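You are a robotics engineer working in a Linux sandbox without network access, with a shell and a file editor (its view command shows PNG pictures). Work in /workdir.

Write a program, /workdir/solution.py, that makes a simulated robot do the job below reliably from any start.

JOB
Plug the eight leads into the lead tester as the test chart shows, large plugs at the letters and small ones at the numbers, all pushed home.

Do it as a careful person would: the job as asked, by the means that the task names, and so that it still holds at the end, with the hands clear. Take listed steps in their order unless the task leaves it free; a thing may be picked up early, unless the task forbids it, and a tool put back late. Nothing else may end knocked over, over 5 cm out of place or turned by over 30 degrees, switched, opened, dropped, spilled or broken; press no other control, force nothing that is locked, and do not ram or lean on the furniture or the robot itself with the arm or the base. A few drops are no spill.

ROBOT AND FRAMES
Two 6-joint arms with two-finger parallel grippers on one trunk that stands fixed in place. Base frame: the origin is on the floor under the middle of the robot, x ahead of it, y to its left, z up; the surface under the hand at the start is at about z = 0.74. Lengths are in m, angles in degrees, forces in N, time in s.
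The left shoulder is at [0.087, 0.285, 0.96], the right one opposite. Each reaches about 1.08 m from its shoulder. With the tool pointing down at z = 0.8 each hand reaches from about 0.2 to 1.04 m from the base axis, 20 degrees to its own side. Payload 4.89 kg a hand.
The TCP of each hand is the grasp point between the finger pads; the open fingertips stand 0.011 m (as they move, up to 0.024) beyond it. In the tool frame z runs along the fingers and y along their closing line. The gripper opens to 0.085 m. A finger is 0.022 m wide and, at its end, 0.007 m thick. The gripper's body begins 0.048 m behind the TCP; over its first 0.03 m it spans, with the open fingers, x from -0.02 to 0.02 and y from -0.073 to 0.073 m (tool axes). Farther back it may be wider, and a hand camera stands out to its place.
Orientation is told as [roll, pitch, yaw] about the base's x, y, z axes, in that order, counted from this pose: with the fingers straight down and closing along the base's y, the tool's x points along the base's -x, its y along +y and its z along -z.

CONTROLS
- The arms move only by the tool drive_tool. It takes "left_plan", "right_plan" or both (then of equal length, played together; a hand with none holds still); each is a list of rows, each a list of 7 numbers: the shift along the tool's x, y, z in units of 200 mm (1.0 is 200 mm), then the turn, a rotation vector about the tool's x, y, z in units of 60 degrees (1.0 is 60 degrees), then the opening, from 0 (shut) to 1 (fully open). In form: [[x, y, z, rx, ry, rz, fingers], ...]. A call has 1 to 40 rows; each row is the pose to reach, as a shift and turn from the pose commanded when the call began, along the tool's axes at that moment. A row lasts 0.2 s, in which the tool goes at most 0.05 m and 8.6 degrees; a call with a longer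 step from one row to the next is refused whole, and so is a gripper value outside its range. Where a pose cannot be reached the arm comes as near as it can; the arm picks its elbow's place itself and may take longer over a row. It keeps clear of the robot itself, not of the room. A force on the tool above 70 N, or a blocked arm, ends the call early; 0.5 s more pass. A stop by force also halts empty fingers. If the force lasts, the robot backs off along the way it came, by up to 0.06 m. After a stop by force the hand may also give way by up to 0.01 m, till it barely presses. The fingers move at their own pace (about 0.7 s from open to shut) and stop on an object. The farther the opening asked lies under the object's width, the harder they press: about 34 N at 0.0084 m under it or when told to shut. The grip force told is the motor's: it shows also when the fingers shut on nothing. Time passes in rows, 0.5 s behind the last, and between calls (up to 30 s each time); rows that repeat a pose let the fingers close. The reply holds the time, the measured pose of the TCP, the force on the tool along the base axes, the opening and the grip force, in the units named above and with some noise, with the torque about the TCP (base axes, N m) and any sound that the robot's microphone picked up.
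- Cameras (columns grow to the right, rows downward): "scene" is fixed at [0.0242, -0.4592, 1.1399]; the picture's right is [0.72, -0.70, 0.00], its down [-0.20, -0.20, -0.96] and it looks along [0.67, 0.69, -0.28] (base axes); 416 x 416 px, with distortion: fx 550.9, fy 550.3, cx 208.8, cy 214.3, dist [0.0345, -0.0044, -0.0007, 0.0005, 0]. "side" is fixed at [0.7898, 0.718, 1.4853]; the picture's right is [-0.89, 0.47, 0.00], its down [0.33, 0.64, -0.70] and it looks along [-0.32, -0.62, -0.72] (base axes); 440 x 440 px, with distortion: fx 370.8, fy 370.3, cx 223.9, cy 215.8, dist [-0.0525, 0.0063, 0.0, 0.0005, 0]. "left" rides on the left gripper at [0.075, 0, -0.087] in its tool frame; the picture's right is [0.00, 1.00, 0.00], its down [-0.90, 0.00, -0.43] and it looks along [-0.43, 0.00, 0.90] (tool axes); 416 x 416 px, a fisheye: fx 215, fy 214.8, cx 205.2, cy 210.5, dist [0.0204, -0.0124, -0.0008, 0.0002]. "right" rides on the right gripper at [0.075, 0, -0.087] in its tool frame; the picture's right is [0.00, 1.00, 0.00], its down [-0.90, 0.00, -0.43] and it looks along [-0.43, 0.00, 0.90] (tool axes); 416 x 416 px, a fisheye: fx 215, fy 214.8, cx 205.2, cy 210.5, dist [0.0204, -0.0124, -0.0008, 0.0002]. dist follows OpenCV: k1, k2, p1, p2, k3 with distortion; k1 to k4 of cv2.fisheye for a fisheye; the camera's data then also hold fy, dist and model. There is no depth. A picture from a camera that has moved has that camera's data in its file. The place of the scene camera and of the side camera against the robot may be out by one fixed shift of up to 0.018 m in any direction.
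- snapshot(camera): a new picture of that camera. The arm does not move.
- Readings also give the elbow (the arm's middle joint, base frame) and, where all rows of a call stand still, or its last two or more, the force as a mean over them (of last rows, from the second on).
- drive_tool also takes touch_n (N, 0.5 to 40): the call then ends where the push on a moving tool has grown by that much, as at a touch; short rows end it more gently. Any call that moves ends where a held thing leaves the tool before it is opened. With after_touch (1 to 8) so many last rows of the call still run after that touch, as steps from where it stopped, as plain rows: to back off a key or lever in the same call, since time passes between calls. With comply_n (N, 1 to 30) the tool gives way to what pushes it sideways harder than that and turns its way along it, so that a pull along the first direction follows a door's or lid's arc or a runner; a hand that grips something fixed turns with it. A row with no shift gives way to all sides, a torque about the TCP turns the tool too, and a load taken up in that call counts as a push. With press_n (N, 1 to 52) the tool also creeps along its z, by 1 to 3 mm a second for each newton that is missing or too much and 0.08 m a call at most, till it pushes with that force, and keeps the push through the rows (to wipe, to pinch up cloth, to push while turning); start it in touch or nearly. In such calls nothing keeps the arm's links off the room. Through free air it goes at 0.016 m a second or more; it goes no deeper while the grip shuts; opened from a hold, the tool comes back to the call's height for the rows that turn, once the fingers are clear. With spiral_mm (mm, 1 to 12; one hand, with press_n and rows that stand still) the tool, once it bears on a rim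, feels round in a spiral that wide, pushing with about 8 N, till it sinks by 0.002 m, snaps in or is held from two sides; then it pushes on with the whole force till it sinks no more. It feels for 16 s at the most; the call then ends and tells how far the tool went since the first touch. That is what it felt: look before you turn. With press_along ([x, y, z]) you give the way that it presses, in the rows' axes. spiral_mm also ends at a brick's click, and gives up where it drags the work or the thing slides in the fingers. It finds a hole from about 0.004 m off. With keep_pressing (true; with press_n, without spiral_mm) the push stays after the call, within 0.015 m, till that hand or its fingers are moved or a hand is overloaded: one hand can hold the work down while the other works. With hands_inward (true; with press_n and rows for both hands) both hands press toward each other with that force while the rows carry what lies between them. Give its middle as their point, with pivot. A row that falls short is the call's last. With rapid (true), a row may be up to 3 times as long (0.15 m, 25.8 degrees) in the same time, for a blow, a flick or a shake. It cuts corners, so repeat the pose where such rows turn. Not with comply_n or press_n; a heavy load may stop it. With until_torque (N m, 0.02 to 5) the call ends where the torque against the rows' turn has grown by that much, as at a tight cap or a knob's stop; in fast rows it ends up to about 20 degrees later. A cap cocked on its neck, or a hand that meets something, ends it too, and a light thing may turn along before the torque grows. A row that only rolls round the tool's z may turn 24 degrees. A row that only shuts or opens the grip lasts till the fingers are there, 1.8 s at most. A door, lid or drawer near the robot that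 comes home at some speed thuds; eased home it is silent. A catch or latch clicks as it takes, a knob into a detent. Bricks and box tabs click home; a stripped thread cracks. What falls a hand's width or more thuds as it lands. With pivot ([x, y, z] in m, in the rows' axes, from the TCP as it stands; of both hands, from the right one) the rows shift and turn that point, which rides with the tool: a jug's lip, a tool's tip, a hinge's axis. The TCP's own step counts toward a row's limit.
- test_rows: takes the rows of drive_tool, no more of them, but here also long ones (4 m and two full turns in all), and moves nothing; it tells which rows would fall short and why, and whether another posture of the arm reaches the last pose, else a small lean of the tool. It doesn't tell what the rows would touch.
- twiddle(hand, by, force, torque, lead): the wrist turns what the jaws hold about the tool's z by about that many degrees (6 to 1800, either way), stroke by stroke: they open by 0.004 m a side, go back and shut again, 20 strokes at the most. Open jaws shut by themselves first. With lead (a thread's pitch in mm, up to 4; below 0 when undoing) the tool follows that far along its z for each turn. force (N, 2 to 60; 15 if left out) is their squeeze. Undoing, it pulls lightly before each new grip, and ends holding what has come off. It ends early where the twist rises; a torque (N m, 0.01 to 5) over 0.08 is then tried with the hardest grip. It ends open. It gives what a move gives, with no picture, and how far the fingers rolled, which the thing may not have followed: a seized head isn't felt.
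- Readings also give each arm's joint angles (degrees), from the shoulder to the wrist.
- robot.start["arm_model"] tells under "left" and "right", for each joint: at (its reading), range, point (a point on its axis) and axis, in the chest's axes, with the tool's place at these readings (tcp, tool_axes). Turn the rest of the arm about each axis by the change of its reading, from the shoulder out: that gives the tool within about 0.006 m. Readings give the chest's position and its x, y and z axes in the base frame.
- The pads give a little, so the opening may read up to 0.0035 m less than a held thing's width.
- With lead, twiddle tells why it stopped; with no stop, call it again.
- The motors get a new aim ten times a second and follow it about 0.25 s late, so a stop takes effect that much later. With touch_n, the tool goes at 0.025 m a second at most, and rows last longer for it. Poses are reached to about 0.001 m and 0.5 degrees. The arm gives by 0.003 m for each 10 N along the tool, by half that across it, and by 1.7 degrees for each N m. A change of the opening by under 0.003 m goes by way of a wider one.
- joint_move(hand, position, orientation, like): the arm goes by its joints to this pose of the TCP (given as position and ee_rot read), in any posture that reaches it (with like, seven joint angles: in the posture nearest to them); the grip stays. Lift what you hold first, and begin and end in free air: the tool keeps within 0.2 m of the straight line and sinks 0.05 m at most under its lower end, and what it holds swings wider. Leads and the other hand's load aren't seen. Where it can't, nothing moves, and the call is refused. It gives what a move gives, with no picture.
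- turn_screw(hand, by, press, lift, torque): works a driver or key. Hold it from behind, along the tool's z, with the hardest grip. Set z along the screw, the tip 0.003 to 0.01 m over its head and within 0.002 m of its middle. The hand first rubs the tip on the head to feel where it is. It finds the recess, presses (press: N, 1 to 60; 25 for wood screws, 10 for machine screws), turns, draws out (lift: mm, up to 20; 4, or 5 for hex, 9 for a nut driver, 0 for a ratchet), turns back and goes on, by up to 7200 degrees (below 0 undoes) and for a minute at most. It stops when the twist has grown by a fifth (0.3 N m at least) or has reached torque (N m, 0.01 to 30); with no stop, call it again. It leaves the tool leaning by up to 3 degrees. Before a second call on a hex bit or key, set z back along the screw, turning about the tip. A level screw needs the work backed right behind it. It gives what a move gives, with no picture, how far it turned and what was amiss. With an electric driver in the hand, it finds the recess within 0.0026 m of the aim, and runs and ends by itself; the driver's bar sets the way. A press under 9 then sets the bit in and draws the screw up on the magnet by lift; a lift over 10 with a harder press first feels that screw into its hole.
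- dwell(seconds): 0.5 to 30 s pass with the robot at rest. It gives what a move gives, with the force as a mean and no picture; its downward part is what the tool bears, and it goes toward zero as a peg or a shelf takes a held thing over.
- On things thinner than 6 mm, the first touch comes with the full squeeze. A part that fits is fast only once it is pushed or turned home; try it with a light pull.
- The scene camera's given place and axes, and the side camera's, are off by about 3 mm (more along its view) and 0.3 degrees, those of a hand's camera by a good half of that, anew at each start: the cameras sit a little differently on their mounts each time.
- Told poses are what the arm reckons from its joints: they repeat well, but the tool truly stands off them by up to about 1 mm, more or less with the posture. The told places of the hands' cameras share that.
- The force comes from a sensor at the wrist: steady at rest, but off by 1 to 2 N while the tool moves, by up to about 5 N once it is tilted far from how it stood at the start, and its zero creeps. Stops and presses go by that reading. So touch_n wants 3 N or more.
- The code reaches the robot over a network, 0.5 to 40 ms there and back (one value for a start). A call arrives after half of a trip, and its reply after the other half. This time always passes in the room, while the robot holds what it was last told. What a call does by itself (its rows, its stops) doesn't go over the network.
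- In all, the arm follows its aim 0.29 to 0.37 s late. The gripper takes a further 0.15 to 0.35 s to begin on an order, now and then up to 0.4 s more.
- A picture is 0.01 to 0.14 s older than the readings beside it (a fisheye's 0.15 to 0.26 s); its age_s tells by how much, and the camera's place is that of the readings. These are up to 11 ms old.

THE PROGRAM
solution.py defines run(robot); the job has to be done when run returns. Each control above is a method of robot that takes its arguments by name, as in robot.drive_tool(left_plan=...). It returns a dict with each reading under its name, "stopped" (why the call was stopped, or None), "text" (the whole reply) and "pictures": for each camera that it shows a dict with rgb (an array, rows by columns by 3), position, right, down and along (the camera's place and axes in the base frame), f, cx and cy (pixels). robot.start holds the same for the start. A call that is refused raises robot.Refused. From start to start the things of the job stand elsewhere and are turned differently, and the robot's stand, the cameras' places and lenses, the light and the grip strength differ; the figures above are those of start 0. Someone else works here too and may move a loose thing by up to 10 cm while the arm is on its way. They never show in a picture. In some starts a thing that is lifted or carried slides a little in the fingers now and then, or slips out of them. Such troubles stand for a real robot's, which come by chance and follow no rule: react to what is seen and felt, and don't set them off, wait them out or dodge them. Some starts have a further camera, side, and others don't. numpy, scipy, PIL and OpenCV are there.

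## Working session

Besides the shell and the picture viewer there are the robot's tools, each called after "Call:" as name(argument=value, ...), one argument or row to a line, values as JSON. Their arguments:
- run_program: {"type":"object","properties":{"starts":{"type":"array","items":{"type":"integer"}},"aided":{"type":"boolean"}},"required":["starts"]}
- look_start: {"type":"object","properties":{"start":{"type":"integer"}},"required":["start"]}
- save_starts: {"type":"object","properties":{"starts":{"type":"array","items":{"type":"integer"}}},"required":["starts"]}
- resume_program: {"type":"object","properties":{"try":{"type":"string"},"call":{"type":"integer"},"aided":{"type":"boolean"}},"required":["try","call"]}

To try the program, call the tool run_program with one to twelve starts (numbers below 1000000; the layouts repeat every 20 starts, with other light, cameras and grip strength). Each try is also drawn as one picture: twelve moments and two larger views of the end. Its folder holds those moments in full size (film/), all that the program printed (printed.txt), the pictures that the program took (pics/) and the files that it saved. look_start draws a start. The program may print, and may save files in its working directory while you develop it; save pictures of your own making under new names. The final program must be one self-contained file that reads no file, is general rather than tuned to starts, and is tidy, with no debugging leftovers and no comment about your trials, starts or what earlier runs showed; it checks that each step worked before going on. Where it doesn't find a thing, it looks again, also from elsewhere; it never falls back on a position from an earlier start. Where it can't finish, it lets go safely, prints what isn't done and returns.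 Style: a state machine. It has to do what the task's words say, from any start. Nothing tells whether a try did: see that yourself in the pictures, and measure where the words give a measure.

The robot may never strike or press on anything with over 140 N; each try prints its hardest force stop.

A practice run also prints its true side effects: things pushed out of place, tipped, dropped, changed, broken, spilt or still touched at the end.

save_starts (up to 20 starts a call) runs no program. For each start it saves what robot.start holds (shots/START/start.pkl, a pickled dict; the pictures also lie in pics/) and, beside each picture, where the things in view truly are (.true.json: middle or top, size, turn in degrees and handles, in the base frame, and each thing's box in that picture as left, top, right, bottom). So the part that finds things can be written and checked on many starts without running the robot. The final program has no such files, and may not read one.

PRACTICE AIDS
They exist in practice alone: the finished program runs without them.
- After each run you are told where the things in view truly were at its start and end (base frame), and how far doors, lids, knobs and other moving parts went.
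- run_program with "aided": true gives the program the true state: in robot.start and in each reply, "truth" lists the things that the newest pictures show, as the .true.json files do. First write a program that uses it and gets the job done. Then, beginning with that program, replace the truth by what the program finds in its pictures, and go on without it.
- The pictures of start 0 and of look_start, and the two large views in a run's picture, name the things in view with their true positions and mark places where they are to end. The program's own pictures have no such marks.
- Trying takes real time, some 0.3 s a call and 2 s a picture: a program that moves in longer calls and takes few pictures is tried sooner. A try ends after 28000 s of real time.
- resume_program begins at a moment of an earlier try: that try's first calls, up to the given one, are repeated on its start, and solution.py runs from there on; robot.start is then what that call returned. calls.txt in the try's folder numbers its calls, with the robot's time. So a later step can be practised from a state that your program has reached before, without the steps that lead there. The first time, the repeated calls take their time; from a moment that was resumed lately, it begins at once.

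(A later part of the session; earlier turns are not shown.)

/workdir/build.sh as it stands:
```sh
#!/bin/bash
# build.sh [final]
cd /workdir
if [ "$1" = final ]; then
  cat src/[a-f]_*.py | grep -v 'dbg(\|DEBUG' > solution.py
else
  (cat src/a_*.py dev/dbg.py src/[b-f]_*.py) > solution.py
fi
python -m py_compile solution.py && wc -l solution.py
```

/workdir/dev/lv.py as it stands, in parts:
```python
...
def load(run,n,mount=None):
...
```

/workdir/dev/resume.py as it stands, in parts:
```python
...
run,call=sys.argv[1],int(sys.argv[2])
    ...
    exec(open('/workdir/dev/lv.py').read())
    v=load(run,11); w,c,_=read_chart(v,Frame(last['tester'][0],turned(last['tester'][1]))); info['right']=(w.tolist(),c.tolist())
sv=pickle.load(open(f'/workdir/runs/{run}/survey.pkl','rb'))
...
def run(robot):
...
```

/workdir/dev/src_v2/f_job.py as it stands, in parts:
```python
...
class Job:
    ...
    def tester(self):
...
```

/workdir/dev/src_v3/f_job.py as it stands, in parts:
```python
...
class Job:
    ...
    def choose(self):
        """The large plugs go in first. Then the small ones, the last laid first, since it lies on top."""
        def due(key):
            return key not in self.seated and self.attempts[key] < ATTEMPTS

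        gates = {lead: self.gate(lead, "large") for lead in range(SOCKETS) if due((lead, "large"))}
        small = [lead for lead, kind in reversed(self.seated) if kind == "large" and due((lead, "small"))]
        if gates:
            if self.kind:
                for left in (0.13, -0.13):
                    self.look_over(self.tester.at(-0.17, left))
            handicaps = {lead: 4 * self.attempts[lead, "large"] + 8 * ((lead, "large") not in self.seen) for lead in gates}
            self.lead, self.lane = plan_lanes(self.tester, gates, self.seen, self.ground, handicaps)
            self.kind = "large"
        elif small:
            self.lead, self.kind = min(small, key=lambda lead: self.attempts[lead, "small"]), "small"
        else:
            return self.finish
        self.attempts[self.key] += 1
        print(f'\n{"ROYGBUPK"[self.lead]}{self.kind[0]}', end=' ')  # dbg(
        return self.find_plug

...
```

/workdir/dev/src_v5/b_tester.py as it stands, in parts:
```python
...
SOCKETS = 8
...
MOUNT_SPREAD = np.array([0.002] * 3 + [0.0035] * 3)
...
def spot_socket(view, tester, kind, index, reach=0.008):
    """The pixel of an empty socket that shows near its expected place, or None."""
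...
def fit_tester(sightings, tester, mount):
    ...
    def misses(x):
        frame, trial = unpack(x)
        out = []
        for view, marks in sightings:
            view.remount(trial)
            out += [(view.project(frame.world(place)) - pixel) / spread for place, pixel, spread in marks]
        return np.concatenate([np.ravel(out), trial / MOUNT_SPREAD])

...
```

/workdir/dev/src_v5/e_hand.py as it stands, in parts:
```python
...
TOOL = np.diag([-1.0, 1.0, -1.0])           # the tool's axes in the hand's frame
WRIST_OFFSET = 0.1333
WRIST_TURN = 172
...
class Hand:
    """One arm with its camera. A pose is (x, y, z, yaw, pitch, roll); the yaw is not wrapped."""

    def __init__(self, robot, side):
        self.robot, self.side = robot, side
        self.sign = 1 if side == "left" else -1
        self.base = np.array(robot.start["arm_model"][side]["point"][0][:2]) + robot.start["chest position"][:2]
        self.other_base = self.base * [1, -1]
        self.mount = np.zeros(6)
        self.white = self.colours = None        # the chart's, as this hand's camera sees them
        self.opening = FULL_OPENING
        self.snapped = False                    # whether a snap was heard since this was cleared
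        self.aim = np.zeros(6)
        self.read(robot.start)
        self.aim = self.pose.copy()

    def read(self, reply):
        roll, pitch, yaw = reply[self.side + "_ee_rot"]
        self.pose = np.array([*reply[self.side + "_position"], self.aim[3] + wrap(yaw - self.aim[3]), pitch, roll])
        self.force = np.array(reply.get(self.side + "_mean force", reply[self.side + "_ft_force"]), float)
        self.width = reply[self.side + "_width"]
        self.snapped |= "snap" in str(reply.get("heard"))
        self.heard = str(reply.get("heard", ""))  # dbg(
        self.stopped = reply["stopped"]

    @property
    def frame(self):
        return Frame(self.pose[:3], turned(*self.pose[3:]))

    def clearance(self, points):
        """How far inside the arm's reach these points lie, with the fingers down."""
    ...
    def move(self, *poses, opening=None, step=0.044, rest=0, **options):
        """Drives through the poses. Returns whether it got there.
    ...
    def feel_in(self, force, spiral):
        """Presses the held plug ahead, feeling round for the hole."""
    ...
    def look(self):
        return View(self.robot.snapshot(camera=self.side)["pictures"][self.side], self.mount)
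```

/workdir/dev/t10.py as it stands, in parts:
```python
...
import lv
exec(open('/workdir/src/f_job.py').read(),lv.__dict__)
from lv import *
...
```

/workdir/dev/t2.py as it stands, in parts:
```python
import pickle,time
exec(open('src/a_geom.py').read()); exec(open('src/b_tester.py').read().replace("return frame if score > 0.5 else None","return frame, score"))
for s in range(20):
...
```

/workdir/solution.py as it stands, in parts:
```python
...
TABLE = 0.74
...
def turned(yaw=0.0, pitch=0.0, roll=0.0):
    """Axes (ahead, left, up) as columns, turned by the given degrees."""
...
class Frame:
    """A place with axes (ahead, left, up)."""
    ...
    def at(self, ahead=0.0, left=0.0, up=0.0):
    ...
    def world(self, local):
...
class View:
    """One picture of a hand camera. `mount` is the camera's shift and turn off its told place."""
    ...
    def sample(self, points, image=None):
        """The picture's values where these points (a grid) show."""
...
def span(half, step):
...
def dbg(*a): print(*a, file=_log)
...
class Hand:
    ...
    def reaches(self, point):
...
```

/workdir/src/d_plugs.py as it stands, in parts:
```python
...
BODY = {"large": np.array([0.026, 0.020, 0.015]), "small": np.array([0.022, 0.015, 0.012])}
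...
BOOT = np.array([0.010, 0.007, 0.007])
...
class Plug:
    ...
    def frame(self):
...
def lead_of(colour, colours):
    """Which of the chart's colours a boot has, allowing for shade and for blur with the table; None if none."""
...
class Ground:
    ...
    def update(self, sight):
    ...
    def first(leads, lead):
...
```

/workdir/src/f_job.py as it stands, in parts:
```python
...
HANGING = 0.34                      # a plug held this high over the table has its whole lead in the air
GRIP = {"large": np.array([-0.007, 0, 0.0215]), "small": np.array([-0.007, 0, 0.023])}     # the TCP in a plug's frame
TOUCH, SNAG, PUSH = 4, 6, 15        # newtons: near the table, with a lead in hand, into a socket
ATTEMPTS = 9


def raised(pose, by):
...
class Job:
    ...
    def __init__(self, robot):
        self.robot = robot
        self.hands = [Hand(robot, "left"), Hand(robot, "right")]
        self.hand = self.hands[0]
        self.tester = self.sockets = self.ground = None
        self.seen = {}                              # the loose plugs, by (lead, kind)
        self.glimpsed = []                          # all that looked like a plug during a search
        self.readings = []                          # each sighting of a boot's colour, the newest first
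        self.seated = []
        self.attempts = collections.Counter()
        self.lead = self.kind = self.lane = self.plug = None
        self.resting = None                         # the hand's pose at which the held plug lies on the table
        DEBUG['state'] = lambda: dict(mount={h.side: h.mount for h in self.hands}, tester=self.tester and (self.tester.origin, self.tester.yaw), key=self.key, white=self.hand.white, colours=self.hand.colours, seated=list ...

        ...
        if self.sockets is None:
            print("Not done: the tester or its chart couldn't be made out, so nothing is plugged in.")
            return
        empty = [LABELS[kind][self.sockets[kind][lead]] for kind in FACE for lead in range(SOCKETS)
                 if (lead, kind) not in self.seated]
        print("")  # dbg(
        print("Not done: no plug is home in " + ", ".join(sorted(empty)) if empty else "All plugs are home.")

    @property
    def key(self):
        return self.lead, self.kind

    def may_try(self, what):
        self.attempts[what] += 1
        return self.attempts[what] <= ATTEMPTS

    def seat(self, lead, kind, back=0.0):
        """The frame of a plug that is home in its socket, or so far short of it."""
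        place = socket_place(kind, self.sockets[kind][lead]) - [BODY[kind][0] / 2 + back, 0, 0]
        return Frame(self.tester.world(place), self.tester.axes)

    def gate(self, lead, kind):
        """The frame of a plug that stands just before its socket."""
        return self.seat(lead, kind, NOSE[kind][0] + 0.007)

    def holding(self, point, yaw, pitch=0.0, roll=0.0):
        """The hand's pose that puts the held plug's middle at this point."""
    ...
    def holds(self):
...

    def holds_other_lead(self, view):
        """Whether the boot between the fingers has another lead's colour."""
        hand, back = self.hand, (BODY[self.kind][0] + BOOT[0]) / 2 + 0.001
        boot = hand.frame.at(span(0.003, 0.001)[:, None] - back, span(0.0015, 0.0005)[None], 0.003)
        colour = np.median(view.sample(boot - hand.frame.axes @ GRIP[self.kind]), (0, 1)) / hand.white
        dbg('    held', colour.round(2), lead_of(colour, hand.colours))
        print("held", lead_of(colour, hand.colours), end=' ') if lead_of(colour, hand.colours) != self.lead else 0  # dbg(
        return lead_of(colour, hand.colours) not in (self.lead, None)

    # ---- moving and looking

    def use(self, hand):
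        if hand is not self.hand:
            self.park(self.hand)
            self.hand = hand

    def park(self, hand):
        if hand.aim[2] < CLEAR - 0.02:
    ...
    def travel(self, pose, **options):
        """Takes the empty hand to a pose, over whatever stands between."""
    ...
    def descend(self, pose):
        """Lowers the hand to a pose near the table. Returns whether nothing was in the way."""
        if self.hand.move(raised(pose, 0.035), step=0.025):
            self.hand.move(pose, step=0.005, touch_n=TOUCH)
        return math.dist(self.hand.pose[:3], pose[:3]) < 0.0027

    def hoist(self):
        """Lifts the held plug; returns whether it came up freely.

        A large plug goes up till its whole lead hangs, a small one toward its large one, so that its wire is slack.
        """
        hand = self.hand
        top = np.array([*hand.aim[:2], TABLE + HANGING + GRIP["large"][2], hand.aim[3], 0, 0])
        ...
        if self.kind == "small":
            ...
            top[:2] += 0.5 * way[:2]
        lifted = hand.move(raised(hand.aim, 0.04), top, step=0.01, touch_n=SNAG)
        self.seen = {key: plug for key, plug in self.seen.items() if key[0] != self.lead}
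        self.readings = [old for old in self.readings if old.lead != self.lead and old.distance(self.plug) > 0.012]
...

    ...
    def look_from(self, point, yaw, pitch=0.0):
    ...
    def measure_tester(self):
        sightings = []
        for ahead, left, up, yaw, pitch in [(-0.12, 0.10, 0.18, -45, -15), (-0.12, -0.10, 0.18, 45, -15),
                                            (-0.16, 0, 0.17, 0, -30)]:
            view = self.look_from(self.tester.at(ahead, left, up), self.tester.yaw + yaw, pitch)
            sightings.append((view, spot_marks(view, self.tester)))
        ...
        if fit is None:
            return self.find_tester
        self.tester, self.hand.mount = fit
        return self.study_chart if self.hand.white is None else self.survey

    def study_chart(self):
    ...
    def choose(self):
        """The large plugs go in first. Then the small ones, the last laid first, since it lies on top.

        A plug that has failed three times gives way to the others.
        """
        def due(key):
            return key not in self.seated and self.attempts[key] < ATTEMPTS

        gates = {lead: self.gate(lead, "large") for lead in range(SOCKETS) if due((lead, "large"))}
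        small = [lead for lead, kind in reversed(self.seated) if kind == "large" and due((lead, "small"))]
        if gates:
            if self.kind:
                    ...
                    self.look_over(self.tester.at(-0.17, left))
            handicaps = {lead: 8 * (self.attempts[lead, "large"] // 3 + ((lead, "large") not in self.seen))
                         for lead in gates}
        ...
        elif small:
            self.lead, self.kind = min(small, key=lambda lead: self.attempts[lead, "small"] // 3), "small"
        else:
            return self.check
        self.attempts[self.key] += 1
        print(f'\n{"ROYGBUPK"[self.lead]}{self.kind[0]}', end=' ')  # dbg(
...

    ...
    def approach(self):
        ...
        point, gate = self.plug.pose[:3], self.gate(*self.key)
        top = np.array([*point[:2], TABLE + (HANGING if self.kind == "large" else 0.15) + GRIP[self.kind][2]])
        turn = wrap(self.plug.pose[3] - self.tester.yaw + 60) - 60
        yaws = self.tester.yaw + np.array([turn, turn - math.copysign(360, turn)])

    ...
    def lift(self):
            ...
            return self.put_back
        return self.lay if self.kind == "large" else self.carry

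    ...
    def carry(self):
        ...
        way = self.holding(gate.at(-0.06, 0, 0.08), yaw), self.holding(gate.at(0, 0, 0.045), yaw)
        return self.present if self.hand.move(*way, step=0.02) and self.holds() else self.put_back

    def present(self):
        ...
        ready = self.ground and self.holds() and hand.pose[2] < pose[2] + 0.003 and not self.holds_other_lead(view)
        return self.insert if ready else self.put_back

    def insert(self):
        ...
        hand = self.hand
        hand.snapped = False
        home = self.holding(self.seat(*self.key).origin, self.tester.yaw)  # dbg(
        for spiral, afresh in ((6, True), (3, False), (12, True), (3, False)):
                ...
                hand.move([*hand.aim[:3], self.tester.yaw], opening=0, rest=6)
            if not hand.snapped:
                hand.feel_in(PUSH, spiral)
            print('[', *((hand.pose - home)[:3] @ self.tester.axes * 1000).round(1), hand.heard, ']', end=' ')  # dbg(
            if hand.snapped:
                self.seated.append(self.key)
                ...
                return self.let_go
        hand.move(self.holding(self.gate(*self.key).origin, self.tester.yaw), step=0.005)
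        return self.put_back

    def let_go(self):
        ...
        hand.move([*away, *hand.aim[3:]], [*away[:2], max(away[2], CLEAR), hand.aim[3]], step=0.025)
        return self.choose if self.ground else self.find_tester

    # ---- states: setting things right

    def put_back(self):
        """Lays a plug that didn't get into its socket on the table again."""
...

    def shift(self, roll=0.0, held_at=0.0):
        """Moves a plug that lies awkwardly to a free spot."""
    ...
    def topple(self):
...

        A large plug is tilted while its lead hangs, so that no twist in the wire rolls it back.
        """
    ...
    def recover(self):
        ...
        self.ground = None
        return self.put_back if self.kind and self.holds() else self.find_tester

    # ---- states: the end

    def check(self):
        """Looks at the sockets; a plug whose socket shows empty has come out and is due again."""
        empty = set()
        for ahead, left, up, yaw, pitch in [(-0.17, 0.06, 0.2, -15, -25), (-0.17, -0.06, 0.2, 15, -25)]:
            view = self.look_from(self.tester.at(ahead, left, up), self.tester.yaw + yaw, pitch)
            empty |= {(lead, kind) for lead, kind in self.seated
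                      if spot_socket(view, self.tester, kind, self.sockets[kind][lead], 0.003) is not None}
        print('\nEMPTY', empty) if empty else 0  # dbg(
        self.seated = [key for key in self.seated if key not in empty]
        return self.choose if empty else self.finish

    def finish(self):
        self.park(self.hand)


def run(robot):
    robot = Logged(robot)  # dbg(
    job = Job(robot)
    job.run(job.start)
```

```bash
cd /workdir && python - <<'EOF'
def sub(path, old, new, count=1):
    s=open(path).read()
    assert s.count(old)>=1, (path, old)
    open(path,'w').write(s.replace(old,new,count))
J='src/f_job.py'; P='src/d_plugs.py'; H='src/e_hand.py'; T='src/b_tester.py'
# sounds, shared by the hands
sub(H,'''    def __init__(self, robot, side):
        self.robot, self.side = robot, side
''','''    def __init__(self, robot, side, heard):
        self.robot, self.side, self.heard = robot, side, heard
''')
sub(H,'''        self.snapped = False                    # whether a snap was heard since this was cleared
''','')
sub(H,'''        self.snapped |= "snap" in str(reply.get("heard"))
        self.heard = str(reply.get("heard", ""))  # dbg(
        self.stopped = reply["stopped"]
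''','''        self.stopped = reply["stopped"]
        self.listen(reply)

    def listen(self, reply):
        self.heard.update(sound for sound in (SEATING, UNSEATING) if sound in str(reply.get("heard")))
''')
sub(H,'''WRIST_OFFSET =''','''SEATING, UNSEATING = "snap", "pop"          # what a plug sounds like as it goes home and as it comes out
WRIST_OFFSET =''')
sub(H,'''        return View(self.robot.snapshot(camera=self.side)["pictures"][self.side], self.mount)
''','''        reply = self.robot.snapshot(camera=self.side)
        self.listen(reply)
        return View(reply["pictures"][self.side], self.mount)

    def lead_at(self, view, kind, frame):
        """The lead whose colour shows at the boot of a plug in this frame; None if no lead's does."""
        back = (BODY[kind][0] + BOOT[0]) / 2 + 0.001
        boot = frame.at(span(0.002, 0.001)[:, None] - back, span(0.0015, 0.0005)[None], 0.0025)
        return lead_of(np.median(view.sample(boot), (0, 1)) / self.white, self.colours)
''')
sub(J,'''        self.hands = [Hand(robot, "left"), Hand(robot, "right")]
''','''        self.heard = set()
        self.hands = [Hand(robot, "left", self.heard), Hand(robot, "right", self.heard)]
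''')
s=open(J).read()
a=s.index('    def holds_other_lead'); b=s.index('    # ---- moving and looking')
s=s[:a]+'''    def holds_other_lead(self, view):
        held = Frame(self.hand.frame.world(-GRIP[self.kind]), self.hand.frame.axes)
        print("held", self.hand.lead_at(view, self.kind, held), end=' ') if self.hand.lead_at(view, self.kind, held) != self.lead else 0  # dbg(
        return self.hand.lead_at(view, self.kind, held) not in (self.lead, None)

'''+s[b:]
a=s.index('    def put_back'); b=s.index('    def shift')
s=s[:a]+'''    def withdraw(self):
        """Takes a plug that didn't get into its socket away from the tester."""
        place, yaw = self.hand.aim[:2], self.hand.aim[3]
        self.hand.move([*place, TABLE + 0.14, yaw], [*(place + self.resting[:2]) / 2, TABLE + 0.14, self.resting[3]],
                       step=0.02)
        return self.put_back

    def put_back(self):
        if self.holds():
            self.descend(self.resting)
        return self.let_go

'''+s[b:]
a=s.index('    # ---- states: the end'); b=s.index('    def finish')
s=s[:a]+'''    # ---- states: the end

    def check(self):
        """Looks till each plug has shown at its socket. One that doesn't has come out and is due again."""
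        hand, shown, empty = self.hand, set(), set()
        self.heard.clear()
        for count, (ahead, left, up, yaw, pitch) in enumerate(CHECK_VIEWS):
            if count >= 2 and shown | empty >= set(self.seated):
                break
            view = self.look_from(self.tester.at(ahead, left, up), self.tester.yaw + yaw, pitch)
            for lead, kind in self.seated:
                if spot_socket(view, self.tester, kind, self.sockets[kind][lead], 0.003) is not None:
                    empty.add((lead, kind))
                elif hand.lead_at(view, kind, self.seat(lead, kind)) == lead:
                    shown.add((lead, kind))
        print('\\nCHECK', count, set(self.seated) - (shown - empty), end=' ')  # dbg(
        self.seated = [key for key in self.seated if key in shown - empty]
        return self.survey if self.due("large") or self.due("small") else self.finish

'''+s[b:]
open(J,'w').write(s)
sub(J,'''ATTEMPTS = 9
''','''PATIENCE, ATTEMPTS = 4, 12          # tries with one plug before it gives way to the others, and in all
# The camera's places in the tester's frame: ahead, left, up, yaw, pitch.
MEASURE_VIEWS = [(-0.12, 0.10, 0.18, -45, -15), (-0.12, -0.10, 0.18, 45, -15), (-0.16, 0, 0.17, 0, -30)]
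CHECK_VIEWS = [(-0.17, 0.06, 0.2, -15, -25), (-0.17, -0.06, 0.2, 15, -25), (-0.07, -0.09, 0.22, 0, 0),
               (-0.07, 0.09, 0.22, 0, 0), (-0.07, 0, 0.22, 0, 0)] + MEASURE_VIEWS
''')
sub(J,'''        for ahead, left, up, yaw, pitch in [(-0.12, 0.10, 0.18, -45, -15), (-0.12, -0.10, 0.18, 45, -15),
                                            (-0.16, 0, 0.17, 0, -30)]:
''','''        for ahead, left, up, yaw, pitch in MEASURE_VIEWS:
''')
sub(J,'''        return self.study_chart if self.hand.white is None else self.survey
''','''        if self.hand.white is None:
            return self.study_chart
        return self.check if self.seated else self.survey
''')
sub(J,'''    def seat(self, lead''','''    def due(self, kind):
        """The leads whose plug of this kind is yet to go in. A small plug waits for its large one."""
        leads = range(SOCKETS) if kind == "large" else [lead for lead, other in self.seated if other == "large"]
        return [lead for lead in leads if (lead, kind) not in self.seated and self.attempts[lead, kind] < ATTEMPTS]

    def seat(self, lead''')
sub(J,'''        """The large plugs go in first. Then the small ones, the last laid first, since it lies on top.

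        A plug that has failed three times gives way to the others.
        """
        def due(key):
            return key not in self.seated and self.attempts[key] < ATTEMPTS

        gates = {lead: self.gate(lead, "large") for lead in range(SOCKETS) if due((lead, "large"))}
        small = [lead for lead, kind in reversed(self.seated) if kind == "large" and due((lead, "small"))]
''','''        """The large plugs go in first. Then the small ones, the last laid first, since it lies on top."""
        gates, small = {lead: self.gate(lead, "large") for lead in self.due("large")}, self.due("small")[::-1]
''')
sub(J,'''"large"] // 3 +''','''"large"] // PATIENCE +''')
sub(J,'''"small"] // 3), "small"
        else:
            return self.check
''','''"small"] // PATIENCE), "small"
        else:
            return self.measure_tester if self.seated else self.finish
''')
sub(J,'''        A large plug goes up till its whole lead hangs, a small one toward its large one, so that its wire is slack.
''','''        A large plug goes up till its whole lead hangs, a small one toward its large one, so that its wire is slack.
        From the second try on a small plug first backs out from under any wire that lies over its nose.
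''')
sub(J,'''        lifted = hand.move(raised(hand.aim, 0.04), top, step=0.01, touch_n=SNAG)
''','''        foot = hand.aim.copy()
        if self.kind == "small" and self.attempts[self.key] > 1:
            foot[:3] += turned(foot[3]) @ [-0.025, 0, 0.002]
        lifted = hand.move(foot, raised(foot, 0.04), top, step=0.01, touch_n=SNAG)
''')
sub(J,'''self.hand.move(*way, step=0.02) and''','''self.hand.move(*way, step=0.01, touch_n=SNAG) and''')
sub(J,'''        return self.insert if ready else self.put_back
''','''        return self.insert if ready else self.withdraw
''')
sub(J,'''        hand.snapped = False
''','''        self.heard.discard(SEATING)
''')
sub(J,'''            if not hand.snapped:''','''            if SEATING not in self.heard:''')
sub(J,'''            if hand.snapped:''','''            if SEATING in self.heard:''')
sub(J,'''.round(1), hand.heard, ']\'''','''.round(1), *self.heard, ']\'''')
sub(J,'''        hand.move(self.holding(self.gate(*self.key).origin, self.tester.yaw), step=0.005)
        return self.put_back
''','''        hand.move(self.holding(self.gate(*self.key).origin, self.tester.yaw), step=0.005)
        return self.withdraw
''')
sub(J,'''        return self.choose if self.ground else self.find_tester
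''','''        return self.choose if self.ground and UNSEATING not in self.heard else self.find_tester
''')
sub(J,'''        return self.put_back if self.kind and self.holds() else self.find_tester''','''        return self.withdraw if self.kind and self.holds() else self.find_tester''')
sub(T,'''        return np.concatenate([np.ravel(out), trial / MOUNT_SPREAD])''','''        return np.concatenate([np.ravel(out), x[3:] / (MOUNT_SPREAD / 5 if mount.any() else MOUNT_SPREAD)])''')
EOF
./build.sh final && awk 'length>120 {print FILENAME": "FNR": "length}' solution.py; grep -n "def hoist" -A22 src/f_job.py
```

```text
1299 solution.py
137:    def hoist(self):
138-        """Lifts the held plug; returns whether it came up freely.
139-
140-        A large plug goes up till its whole lead hangs, a small one toward its large one, so that its wire is slack.
141-        From the second try on a small plug first backs out from under any wire that lies over its nose.
142-        """
143-        hand = self.hand
144-        top = np.array([*hand.aim[:2], TABLE + HANGING + GRIP["large"][2], hand.aim[3], 0, 0])
145-        way = self.seat(self.lead, "large").origin - hand.aim[:3]
146-        if self.kind == "small":
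147-            top[:3] = *(hand.aim[:3] + 0.45 * way)[:2], TABLE + 0.17
148-        elif not hand.reaches(top):
149-            top[:2] += 0.5 * way[:2]
150-        foot = hand.aim.copy()
151-        if self.kind == "small" and self.attempts[self.key] > 1:
152-            foot[:3] += turned(foot[3]) @ [-0.025, 0, 0.002]
153-        lifted = hand.move(foot, raised(foot, 0.04), top, step=0.01, touch_n=SNAG)
154-        self.seen = {key: plug for key, plug in self.seen.items() if key[0] != self.lead}
155-        self.readings = [old for old in self.readings if old.lead != self.lead and old.distance(self.plug) > 0.012]
156-        print("snag", hand.force.round(), round(hand.pose[2] - TABLE, 2), end=' ') if not lifted else 0  # dbg(
157-        return lifted and self.holds()
158-
159-    def astride(self, ahead, left=0.0):
```

```bash
cd /workdir && python - <<'EOF'
def sub(path, old, new, count=1):
    s=open(path).read()
    assert s.count(old)>=1, (path, old)
    open(path,'w').write(s.replace(old,new,count))
J='src/f_job.py'
s=open(J).read()
a=s.index('    def hoist'); b=s.index('        lifted = hand.move(foot')
s=s[:a]+'''    def hoist(self):
        """Lifts the held plug; returns whether it came up freely.

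        A loose lead goes up till it hangs; a tethered plug rises toward its other end, so that its wire is slack,
        and from the second try on it first backs out from under any wire that lies over its nose.
        """
        hand = self.hand
        foot, top = hand.aim.copy(), np.array([*hand.aim[:2], self.hoisted_height, hand.aim[3], 0, 0])
        if self.tethered or not hand.reaches(top):
            top[:2] += 0.45 * (self.seat(self.lead, OTHER[self.kind]).origin - foot[:3])[:2]
        if self.tethered and self.attempts[self.key] > 1:
            foot[:3] += turned(foot[3]) @ [-0.025, 0, 0.002]
'''+s[b:]
open(J,'w').write(s)
sub(J,'''    def may_try(''','''    @property
    def tethered(self):
        """Whether the plug at the lead's other end is home."""
        return (self.lead, OTHER[self.kind]) in self.seated

    @property
    def hoisted_height(self):
        return TABLE + (0.17 if self.tethered else HANGING + GRIP[self.kind][2])

    def may_try(''')
sub(J,'''TOUCH, SNAG''','''OTHER = {"large": "small", "small": "large"}
TOUCH, SNAG''')
sub(J,'''        top = np.array([*point[:2], TABLE + (HANGING if self.kind == "large" else 0.15) + GRIP[self.kind][2]])
''','''        top = np.array([*point[:2], self.hoisted_height])
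''')
sub(J,'''        return self.lay if self.kind == "large" else self.carry''','''        return self.carry if self.tethered else self.lay''')
sub(J,'''        A large plug is tilted while its lead hangs,''','''        A loose lead's plug is tilted while the lead hangs,''')
sub(J,'''        if self.kind == "small":
            return self.shift(roll)''','''        if self.tethered:
            return self.shift(roll)''')
sub(J,'''        return self.choose if self.ground and UNSEATING not in self.heard else self.find_tester
''','''        if self.ground is None:
            return self.find_tester
        return self.measure_tester if UNSEATING in self.heard else self.choose
''')
sub(J,'''        self.heard.clear()
''','')
sub(J,'''        self.tester, self.hand.mount = fit
''','''        self.tester, self.hand.mount = fit
        self.heard.clear()
''')
EOF
./build.sh final && awk 'length>120 {print FILENAME": "FNR": "length}' solution.py
cat > /tmp/extra.py <<'EOF'
def first_state(job):
    job.seated=[(l,'large') for l in (3,5,7,2,0,1,4,6)]+[(l,'small') for l in (4,1,0,2,7,5,3)]
    job.attempts[6,'small']=4
    return job.choose
EOF
grep -n "\[269\]" runs/025_start92/log.txt; sed -n '1,4p;268,272p' runs/025_start92/calls.txt | cut -c1-150; wc -l runs/025_start92/calls.txt
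```

```text
1307 solution.py
582:  [269] t=1015.2 (4s) l n=6  p=[0.4694, -0.0162, 0.9006] r=[-0.4, -0.2, -33.2] F=[-0.2, -0.2, 0.5] w=0.0211  
1 5.5 s drive_tool
2 7.9 s drive_tool
3 8.0 s snapshot
4 12.8 s drive_tool
268 575.2 s drive_tool
269 576.1 s drive_tool
270 578.3 s drive_tool
271 579.6 s drive_tool
272 581.2 s drive_tool
532 runs/025_start92/calls.txt
```

```bash
cd /workdir && cp runs/024_start92/survey.pkl runs/025_start92/ && python - <<'EOF'
s=open('/workdir/dev/resume.py').read()
s=s.replace("v=load(run,11);","v=load([r.split('/')[-1] for r in sorted(glob.glob('/workdir/runs/*'+run[3:]))][0],11);")
open('/workdir/dev/resume.py','w').write(s)
EOF
python dev/resume.py 025_start92 269 /tmp/extra.py; sed -n '489p' runs/025_start92/calls.txt
```

```text
1370 solution.py
[(4, 'small'), (1, 'small'), (0, 'small'), (2, 'small'), (7, 'small'), (5, 'small'), (3, 'small')] left
489 1015.2 s drive_tool
```

Call:
resume_program(
  try="025_start92",
  call=489,
  aided=true,
)

```text
start 92: the program ran to its end; ended at 1430 s after 278 calls; force stops 0; side effects: none; picture: runs/026_start92/film.png
truly, at the start (base frame, m): red test lead middle [0.342, 0.305, 0.743]; red lead large plug middle [0.439, 0.336, 0.747], turned -78.0 degrees; red lead small plug middle [0.397, 0.297, 0.746], turned -78.0 degrees; orange test lead middle [0.41, -0.126, 0.743]; orange lead large plug middle [0.507, -0.094, 0.747], turned -77.0 degrees; orange lead small plug middle [0.465, -0.134, 0.746], turned -78.0 degrees; yellow test lead middle [0.278, 0.151, 0.743]; yellow lead large plug middle [0.38, 0.146, 0.747], turned -100.0 degrees; yellow lead small plug middle [0.327, 0.124, 0.746], turned -100.0 degrees; green test lead middle [0.289,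 0.011, 0.743]; green lead large plug middle [0.389, -0.011, 0.747], turned -108.0 degrees; green lead small plug middle [0.333, -0.024, 0.746], turned -108.0 degrees; blue test lead middle [0.284, 0.398, 0.743]; blue lead large plug middle [0.387, 0.394, 0.747], turned -99.0 degrees; blue lead small plug middle [0.334, 0.371, 0.746], turned -99.0 degrees; purple test lead middle [0.314, 0.092, 0.743]
truly, at the end (base frame, m): red test lead middle [0.427, 0.2, 0.783]; red lead large plug middle [0.485, 0.158, 0.761], turned -71.0 degrees; red lead small plug middle [0.493, 0.241, 0.807], turned -69.0 degrees; orange test lead middle [0.469, 0.061, 0.793]; orange lead large plug middle [0.524, 0.051, 0.761], turned -72.0 degrees; orange lead small plug middle [0.531, 0.134, 0.807], turned -69.0 degrees; yellow test lead middle [0.43, 0.157, 0.792]; yellow lead large plug middle [0.46, 0.229, 0.761], turned -70.0 degrees; yellow lead small plug middle [0.518, 0.169, 0.807], turned -69.0 degrees; green test lead middle [0.479, 0.018, 0.772]; green lead large plug middle [0.545, -0.018, 0.76], turned -82.0 degrees; green lead small plug middle [0.556, 0.063, 0.806], turned -72.0 degrees; blue test lead middle [0.429, 0.158, 0.789]; blue lead large plug middle [0.472, 0.194, 0.761], turned -71.0 degrees; blue lead small plug middle [0.506, 0.205, 0.807], turned -68.0 degrees; purple test lead middle [0.486, 0.005, 0.77]

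Ps l -105 -90 7 | -68 -1 3 0.94 w 0.0153 0.0148 snag [ 4. -1. -1.] 0.07 
Ps r -108 -89 7 | -69 0 9 0.92 w 0.0155  snag [ 2. -0.  4.] 0.03 
Ps r -112 -92 8 | -73 -2 -5 0.97 w 0.0148  [ 1.4 1.0 0.5 snap ] 
CHECK 7 {(3, 'large')} 0 
Gl unfound 0 
Gl unfound 0 
Gl unfound 0 
Gl unfound 0 
Gl unfound 0 
Gl unfound 0 
CHECK 2 set() 
Not done: no plug is home in H
```

```bash
cd /workdir && grep -v "try \[\|spot " runs/026_start92/log.txt | head -100 | cut -c1-165 | grep -A3 "== lift\|== put_back\|== carry\|FIT"; cd dev; python seq.py 026_start92 inspect,lift,present,check 5 1.1 0 80 "(70,70,346,346)"
```

```text
== lift (6, 'small')
  [12] t=1033.0 (16s) l n=20 {'touch_n': 6} p=[0.4287, 0.0123, 0.8083] r=[0.2, 0.2, -48.7] F=[3.7, -1.2, -1.4] w=0.0148  stopped in row 9 (left hand): the force on t
== put_back (6, 'small')
  [13] t=1033.9 (4s) l n=1  p=[0.4411, -0.0073, 0.8055] r=[-0.2, -0.1, -48.7] F=[-0.9, 0.2, -0.2] w=0.0148  
  [14] t=1036.1 (10s) l n=8 {'touch_n': 4} p=[0.4411, -0.0074, 0.7707] r=[-0.2, -0.1, -48.7] F=[-0.2, 0.1, 0.7] w=0.0148  
== let_go (6, 'small')
--
== lift (6, 'small')
  [29] t=1065.7 (8s) r n=20 {'touch_n': 6} p=[0.4333, 0.0033, 0.7704] r=[0.2, -0.1, -49.5] F=[2.4, -0.1, 3.7] w=0.0155  stopped in row 3 (right hand): the force on t
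== put_back (6, 'small')
  [30] t=1066.8 (6s) r n=2  p=[0.439, -0.0085, 0.8033] r=[0.0, 0.0, -49.5] F=[0.2, 1.3, 0.4] w=0.0153  
  [31] t=1069.3 (12s) r n=8 {'touch_n': 4} p=[0.4391, -0.0079, 0.7699] r=[0.0, 0.0, -49.5] F=[-11.2, -6.8, 0.1] w=0.0153  stopped in row 8 (right hand): the force on
== let_go (6, 'small')
--
== lift (6, 'small')
  [45] t=1095.2 (30s) r n=20 {'touch_n': 6} p=[0.4827, -0.0001, 0.9106] r=[-0.1, 0.0, -53.2] F=[-0.1, 1.0, 0.5] w=0.0148  
  [46] snap right
== carry (6, 'small')
  [47] t=1100.5 (20s) r n=16 {'touch_n': 6} p=[0.5494, 0.0187, 0.876] r=[0.0, 0.0, 19.5] F=[-0.2, 0.8, 0.3] w=0.0153  
== present (6, 'small')
  [48] t=1103.3 (11s) r n=10 {'touch_n': 6} p=[0.5497, 0.0187, 0.8303] r=[0.0, 0.0, 19.5] F=[-0.36, 0.62, 0.74] w=0.0153  
--
FIT [10, 9, 4] [0.5168 0.1096 0.74  ] 19.62 [ 0.9 -2.   2.7  4.3  0.6  2.2] 0.21
== check (6, 'small')
  [60] t=1124.1 (1s) r n=6  p=[0.4411, 0.1176, 0.8924] r=[-0.1, -24.8, 4.7] F=[-0.95, -0.21, 2.26] w=0.0853  
  [61] snap right
16
```

View /workdir/v/a.png

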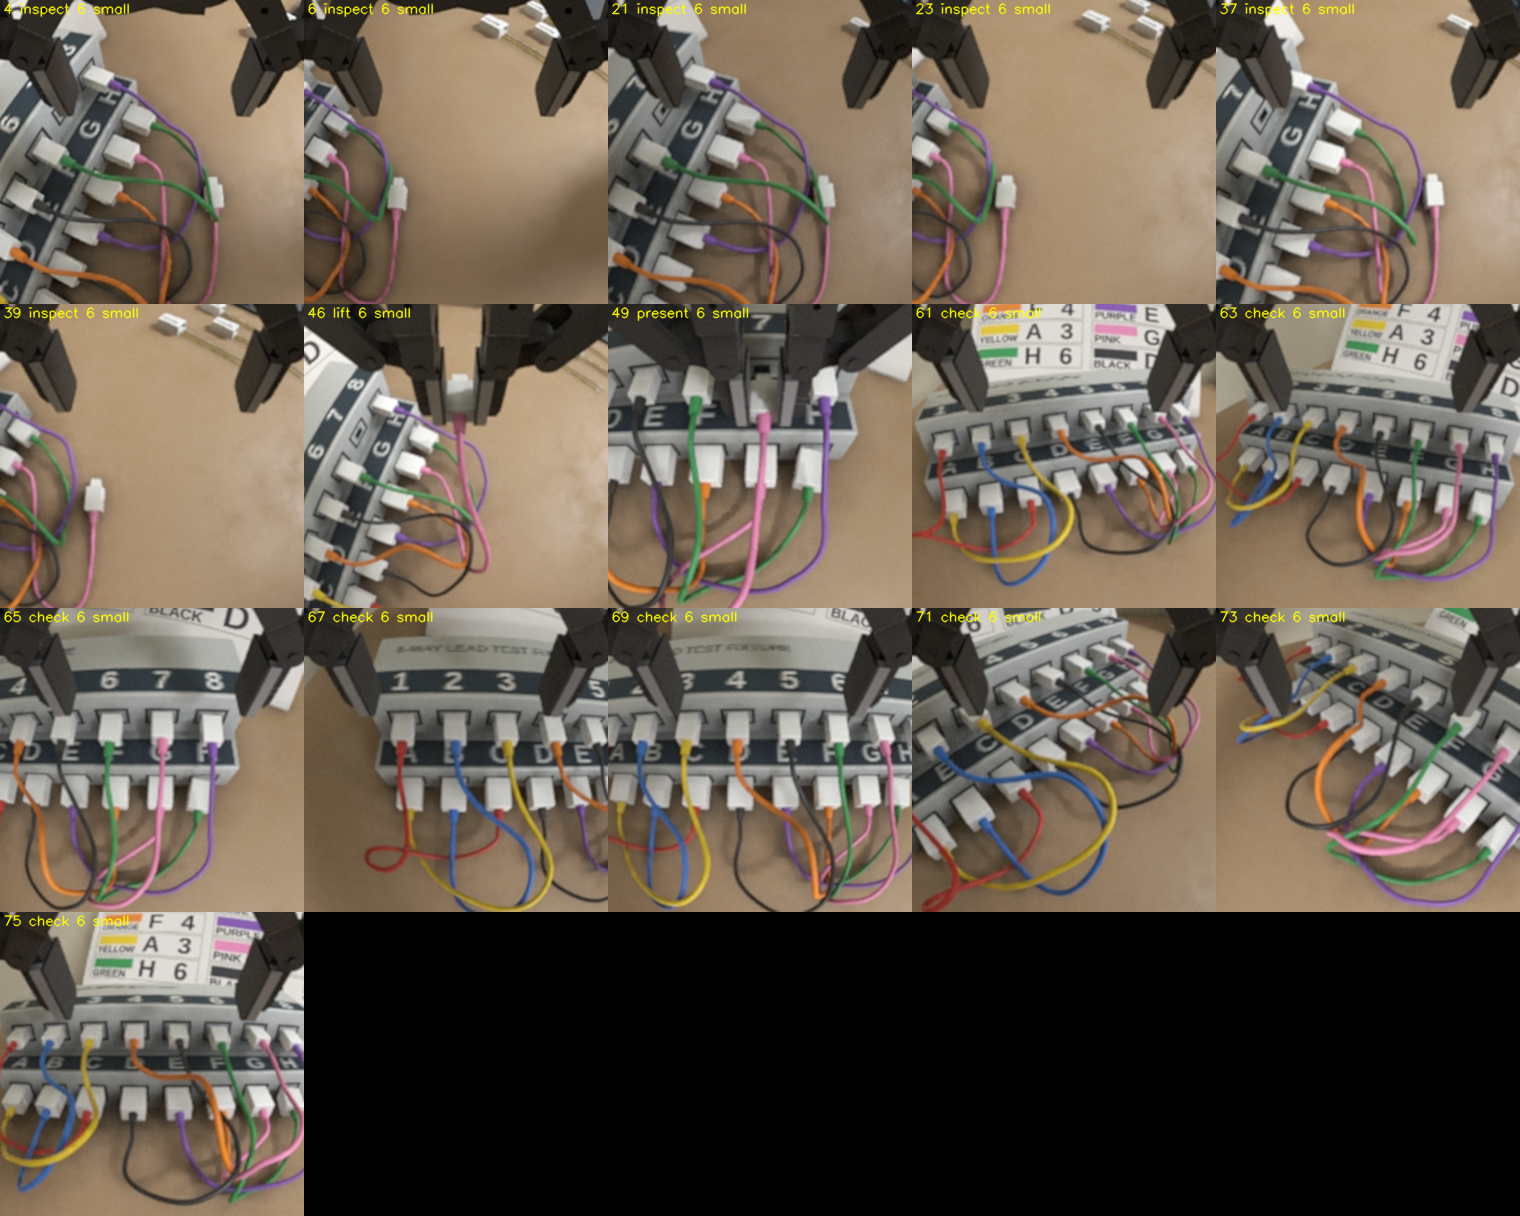

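```bash
cd /workdir && grep -c pop runs/026_start92/log.txt; grep -n "^== survey" -B3 runs/026_start92/log.txt | head -5 | cut -c1-120; python - <<'EOF'
def sub(path, old, new, count=1):
    s=open(path).read()
    assert s.count(old)>=1, (path, old)
    open(path,'w').write(s.replace(old,new,count))
J='src/f_job.py'
sub(J,'''        """Looks till each plug has shown at its socket. One that doesn't has come out and is due again."""''',
'''        """Looks till each plug has shown at its socket. Where a socket shows empty, its plug is due again."""''')
sub(J,'''        self.seated = [key for key in self.seated if key in shown - empty]
        return self.survey if self.due("large") or self.due("small") else self.finish

''','''        self.seated = [key for key in self.seated if key not in empty]
        if unsure := [key for key in self.seated if key not in shown]:
            self.lead, self.kind = unsure[0]
            return self.press_home
        return self.survey if self.due("large") or self.due("small") else self.finish

    def press_home(self):
        """Takes a plug that doesn't show plainly at its socket and pushes it once more; failing that, it is due again."""
        pose = self.holding(self.seat(*self.key, 0.002).origin, self.tester.yaw)
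        self.use(max(self.hands, key=lambda hand: hand.clearance(pose[:3])))
        self.attempts[self.key, "press"] += 1
        print("press", self.key, end=' ')  # dbg(
        self.travel(raised(pose, 0.1), opening=BODY[self.kind][1] + 0.012, rest=3)
        if self.attempts[self.key, "press"] < PATIENCE and self.descend(pose):
            self.hand.move(opening=0)
        if self.holds():
            self.hand.feel_in(PUSH, 3)
            print(self.hand.width, *self.heard, end=' ')  # dbg(
        else:
            self.seated.remove(self.key)
        return self.let_go

''')
sub(J,'''TOUCH, SNAG, PUSH = 4, 6, 15        # newtons: near the table, with a lead in hand, into a socket''',
'''TOUCH, PUSH = 4, 15                 # newtons: what ends a careful move, and what presses a plug home''')
s=open(J).read().replace('touch_n=SNAG','touch_n=TOUCH'); open(J,'w').write(s)
EOF
cat > /tmp/extra.py <<'EOF'
def first_state(job):
    job.seated=[(l,'large') for l in (3,5,7,2,0,1,4,6)]+[(l,'small') for l in (4,1,0,2,7,5,3,6)]
    return job.check
EOF
cp runs/024_start92/survey.pkl runs/026_start92/; python dev/resume.py 026_start92 59 /tmp/extra.py; sed -n '547,549p' runs/026_start92/calls.txt
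```

```text
0
112-  [73] snap right
113-  [74] t=1143.7 (3s) r n=13  p=[0.4684, 0.0924, 0.872] r=[-0.1, -29.9, 19.6] F=[-0.24, -0.69, 2.33] w=0.0853  
114-  [75] snap right
115:== survey (6, 'small')
1389 solution.py
[(6, 'small')] right
547 1122.2 s drive_tool
548 1122.2 s snapshot
549 1124.1 s drive_tool
```

Call:
resume_program(
  try="026_start92",
  call=548,
  aided=true,
)

```text
start 92: the program ran to its end; ended at 1402 s after 201 calls; force stops 0; side effects: none; picture: runs/027_start92/film.png
truly, at the start (base frame, m): red test lead middle [0.342, 0.305, 0.743]; red lead large plug middle [0.439, 0.336, 0.747], turned -78.0 degrees; red lead small plug middle [0.397, 0.297, 0.746], turned -78.0 degrees; orange test lead middle [0.41, -0.126, 0.743]; orange lead large plug middle [0.507, -0.094, 0.747], turned -77.0 degrees; orange lead small plug middle [0.465, -0.134, 0.746], turned -78.0 degrees; yellow test lead middle [0.278, 0.151, 0.743]; yellow lead large plug middle [0.38, 0.146, 0.747], turned -100.0 degrees; yellow lead small plug middle [0.327, 0.124, 0.746], turned -100.0 degrees; green test lead middle [0.289, 0.011, 0.743]; green lead large plug middle [0.389, -0.011, 0.747], turned -108.0 degrees; green lead small plug middle [0.333, -0.024, 0.746], turned -108.0 degrees; blue test lead middle [0.284, 0.398, 0.743]; blue lead large plug middle [0.387, 0.394, 0.747], turned -99.0 degrees; blue lead small plug middle [0.334, 0.371, 0.746], turned -99.0 degrees; purple test lead middle [0.314, 0.092, 0.743]
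truly, at the end (base frame, m): red test lead middle [0.427, 0.2, 0.783]; red lead large plug middle [0.485, 0.158, 0.761], turned -71.0 degrees; red lead small plug middle [0.493, 0.241, 0.807], turned -69.0 degrees; orange test lead middle [0.468, 0.062, 0.793]; orange lead large plug middle [0.524, 0.051, 0.761], turned -72.0 degrees; orange lead small plug middle [0.531, 0.134, 0.807], turned -69.0 degrees; yellow test lead middle [0.43, 0.157, 0.792]; yellow lead large plug middle [0.46, 0.229, 0.761], turned -70.0 degrees; yellow lead small plug middle [0.518, 0.169, 0.807], turned -69.0 degrees; green test lead middle [0.479, 0.017, 0.771]; green lead large plug middle [0.545, -0.019, 0.759], turned -80.0 degrees; green lead small plug middle [0.556, 0.063, 0.806], turned -72.0 degrees; blue test lead middle [0.429, 0.158, 0.789]; blue lead large plug middle [0.472, 0.194, 0.761], turned -71.0 degrees; blue lead small plug middle [0.506, 0.205, 0.807], turned -68.0 degrees; purple test lead middle [0.486, 0.005, 0.769]

CHECK 7 {(3, 'large')} press (3, 'large') lost 0.0321 
Gl unfound 0 
Gl unfound 0 
Gl unfound 0 
Gl unfound 0 
Gl unfound 0 
Gl unfound 0 
CHECK 2 set() 
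Not done: no plug is home in H
```

```bash
cd /workdir && grep -A8 "^== press_home" runs/027_start92/log.txt | cut -c1-330; cd dev;  python seq.py 027_start92 6,16 2 3 0 80 "(130,120,330,300)"
```

```text
== press_home (3, 'large')
  [17] t=1146.0 (2s) r n=8  p=[0.5399, -0.0252, 0.8835] r=[0.0, 0.0, 19.5] F=[0.04, 0.43, 0.57] w=0.0321  
  [18] t=1147.2 (1s) r n=3  p=[0.5411, -0.0252, 0.8169] r=[-0.1, 0.0, 19.5] F=[0.3, 0.9, 1.7] w=0.0321  
  [19] t=1149.7 (6s) r n=8 {'touch_n': 4} p=[0.5411, -0.0249, 0.7861] r=[0.0, 0.0, 19.5] F=[-0.1, 0.9, 0.6] w=0.0321  stopped in row 8 (right hand): the force on the tool changed by as much as was asked; the commanded pose now lies on the row's line, as far along as the tool got
== let_go (3, 'large')
  [20] t=1151.1 (4s) r n=1  p=[0.5411, -0.0249, 0.7862] r=[0.0, 0.0, 19.5] F=[-0.07, 0.81, 0.63] w=0.04  
  [21] t=1152.8 (3s) r n=5  p=[0.5412, -0.0246, 0.9002] r=[0.0, -0.1, 19.5] F=[0.2, 1.0, 0.4] w=0.04  
== choose (3, 'large')
  [22] t=1155.0 (2s) r n=8  p=[0.389, 0.1744, 0.9017] r=[-0.2, -0.1, -0.3] F=[-0.33, 1.35, 0.85] w=0.0853  
2
```

View /workdir/v/a.png

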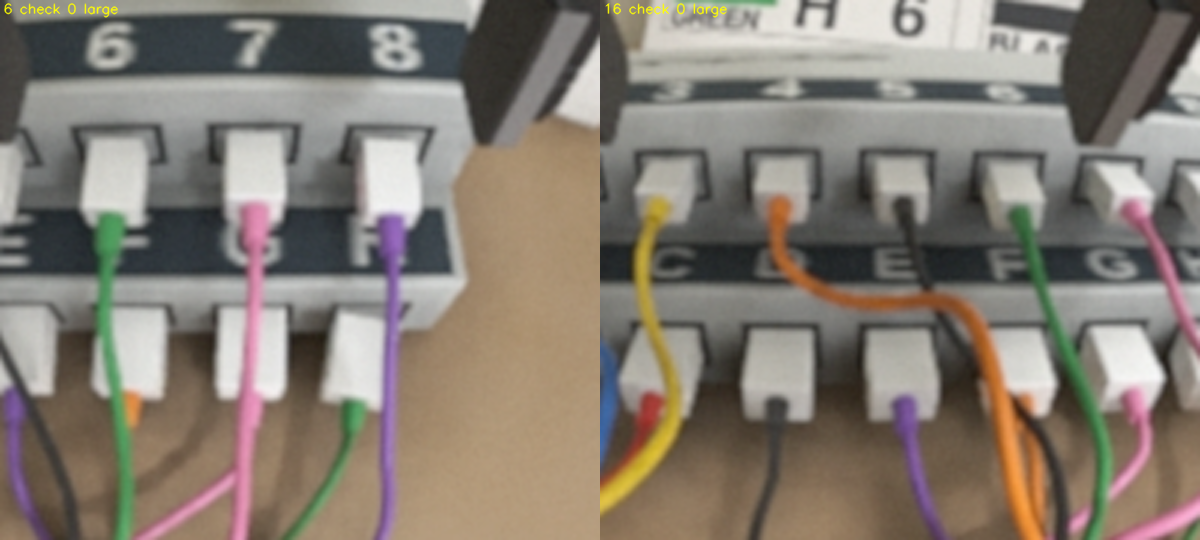

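```bash
cd /workdir && python - <<'EOF'
def sub(path, old, new, count=1):
    s=open(path).read()
    assert s.count(old)>=1, (path, old)
    open(path,'w').write(s.replace(old,new,count))
J='src/f_job.py'
sub(J,'''        self.travel(raised(pose, 0.1), opening=BODY[self.kind][1] + 0.012, rest=3)
        if self.attempts[self.key, "press"] < PATIENCE and self.descend(pose):
            self.hand.move(opening=0)
        if self.holds():
''','''        self.travel(raised(pose, 0.1), opening=BODY[self.kind][1] + 0.016, rest=3)
        self.descend(pose)
        self.hand.move(opening=0)
        if self.holds() and self.attempts[self.key, "press"] < PATIENCE:
''')
sub(J,'''        """Takes a plug that doesn't show plainly at its socket and pushes it once more; failing that, it is due again."""''','''        """Takes a plug that doesn't show plainly at its socket and pushes it once more; else it is due again."""''')
EOF
python dev/resume.py 026_start92 59 /tmp/extra.py
```

```text
1389 solution.py
[(6, 'small')] right
```

Call:
resume_program(
  try="026_start92",
  call=548,
  aided=true,
)

```text
start 92: the program ran to its end; ended at 1189 s after 37 calls; force stops 0; side effects: none; picture: runs/028_start92/film.png
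truly, at the start (base frame, m): red test lead middle [0.342, 0.305, 0.743]; red lead large plug middle [0.439, 0.336, 0.747], turned -78.0 degrees; red lead small plug middle [0.397, 0.297, 0.746], turned -78.0 degrees; orange test lead middle [0.41, -0.126, 0.743]; orange lead large plug middle [0.507, -0.094, 0.747], turned -77.0 degrees; orange lead small plug middle [0.465, -0.134, 0.746], turned -78.0 degrees; yellow test lead middle [0.278, 0.151, 0.743]; yellow lead large plug middle [0.38, 0.146, 0.747], turned -100.0 degrees; yellow lead small plug middle [0.327, 0.124, 0.746], turned -100.0 degrees; green test lead middle [0.289, 0.011, 0.743]; green lead large plug middle [0.389, -0.011, 0.747], turned -108.0 degrees; green lead small plug middle [0.333, -0.024, 0.746], turned -108.0 degrees; blue test lead middle [0.284, 0.398, 0.743]; blue lead large plug middle [0.387, 0.394, 0.747], turned -99.0 degrees; blue lead small plug middle [0.334, 0.371, 0.746], turned -99.0 degrees; purple test lead middle [0.314, 0.092, 0.743]
truly, at the end (base frame, m): red test lead middle [0.427, 0.2, 0.783]; red lead large plug middle [0.485, 0.158, 0.761], turned -71.0 degrees; red lead small plug middle [0.493, 0.241, 0.807], turned -69.0 degrees; orange test lead middle [0.466, 0.065, 0.793]; orange lead large plug middle [0.524, 0.051, 0.761], turned -72.0 degrees; orange lead small plug middle [0.531, 0.134, 0.807], turned -69.0 degrees; yellow test lead middle [0.43, 0.156, 0.792]; yellow lead large plug middle [0.46, 0.229, 0.761], turned -70.0 degrees; yellow lead small plug middle [0.518, 0.169, 0.807], turned -69.0 degrees; green test lead middle [0.482, 0.01, 0.774]; green lead large plug middle [0.549, -0.02, 0.761], turned -72.0 degrees; green lead small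 plug middle [0.556, 0.063, 0.806], turned -71.0 degrees; blue test lead middle [0.429, 0.159, 0.789]; blue lead large plug middle [0.472, 0.194, 0.761], turned -71.0 degrees; blue lead small plug middle [0.506, 0.205, 0.807], turned -68.0 degrees; purple test lead middle [0.487, 0.005, 0.768]

CHECK 7 {(3, 'large')} press (3, 'large') 0.02 
CHECK 3 set() 
All plugs are home.
```

```bash
cd /workdir && ./build.sh && for r in runs/013_start* runs/01[5-9]* runs/02[24]*; do n=${r##*start}; f=$(grep -m1 FIT $r/log.txt 2>/dev/null | sed 's/.*\] \[\(.*\)\] \(-\?[0-9.]*\) \[.*/\1 \2/'); echo "$((n%20)) $f"; done | sort -n | awk '!s[$1]++'
```

```text
1389 solution.py
0 0.655  0.1897 0.74   -23.09
1  0.6312 -0.0221  0.74   -12.49
2  0.5944 -0.048   0.74   4.93
3 0.5426 0.0367 0.74   5.22
4 0.5604 0.1732 0.74   -3.99
5 
6 0.666  0.1486 0.74   -2.52
7 0.6324 0.1073 0.74   0.97
8 0.5494 0.0026 0.74   -9.87
9 0.5334 0.0043 0.74   -4.97
10 0.5375 0.0931 0.74   -8.77
11 0.6139 0.1039 0.74   4.3
12 0.5167 0.1093 0.74   19.63
13 0.4969 0.0349 0.74   16.32
14 0.6638 0.1389 0.74   -8.9
15 0.6722 0.0729 0.74   15.65
16 0.5369 0.0802 0.74   -3.54
17 0.5944 0.002  0.74   4.92
18 0.6947 0.0886 0.74   -7.5
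19 0.6089 0.0737 0.74   17.75
```

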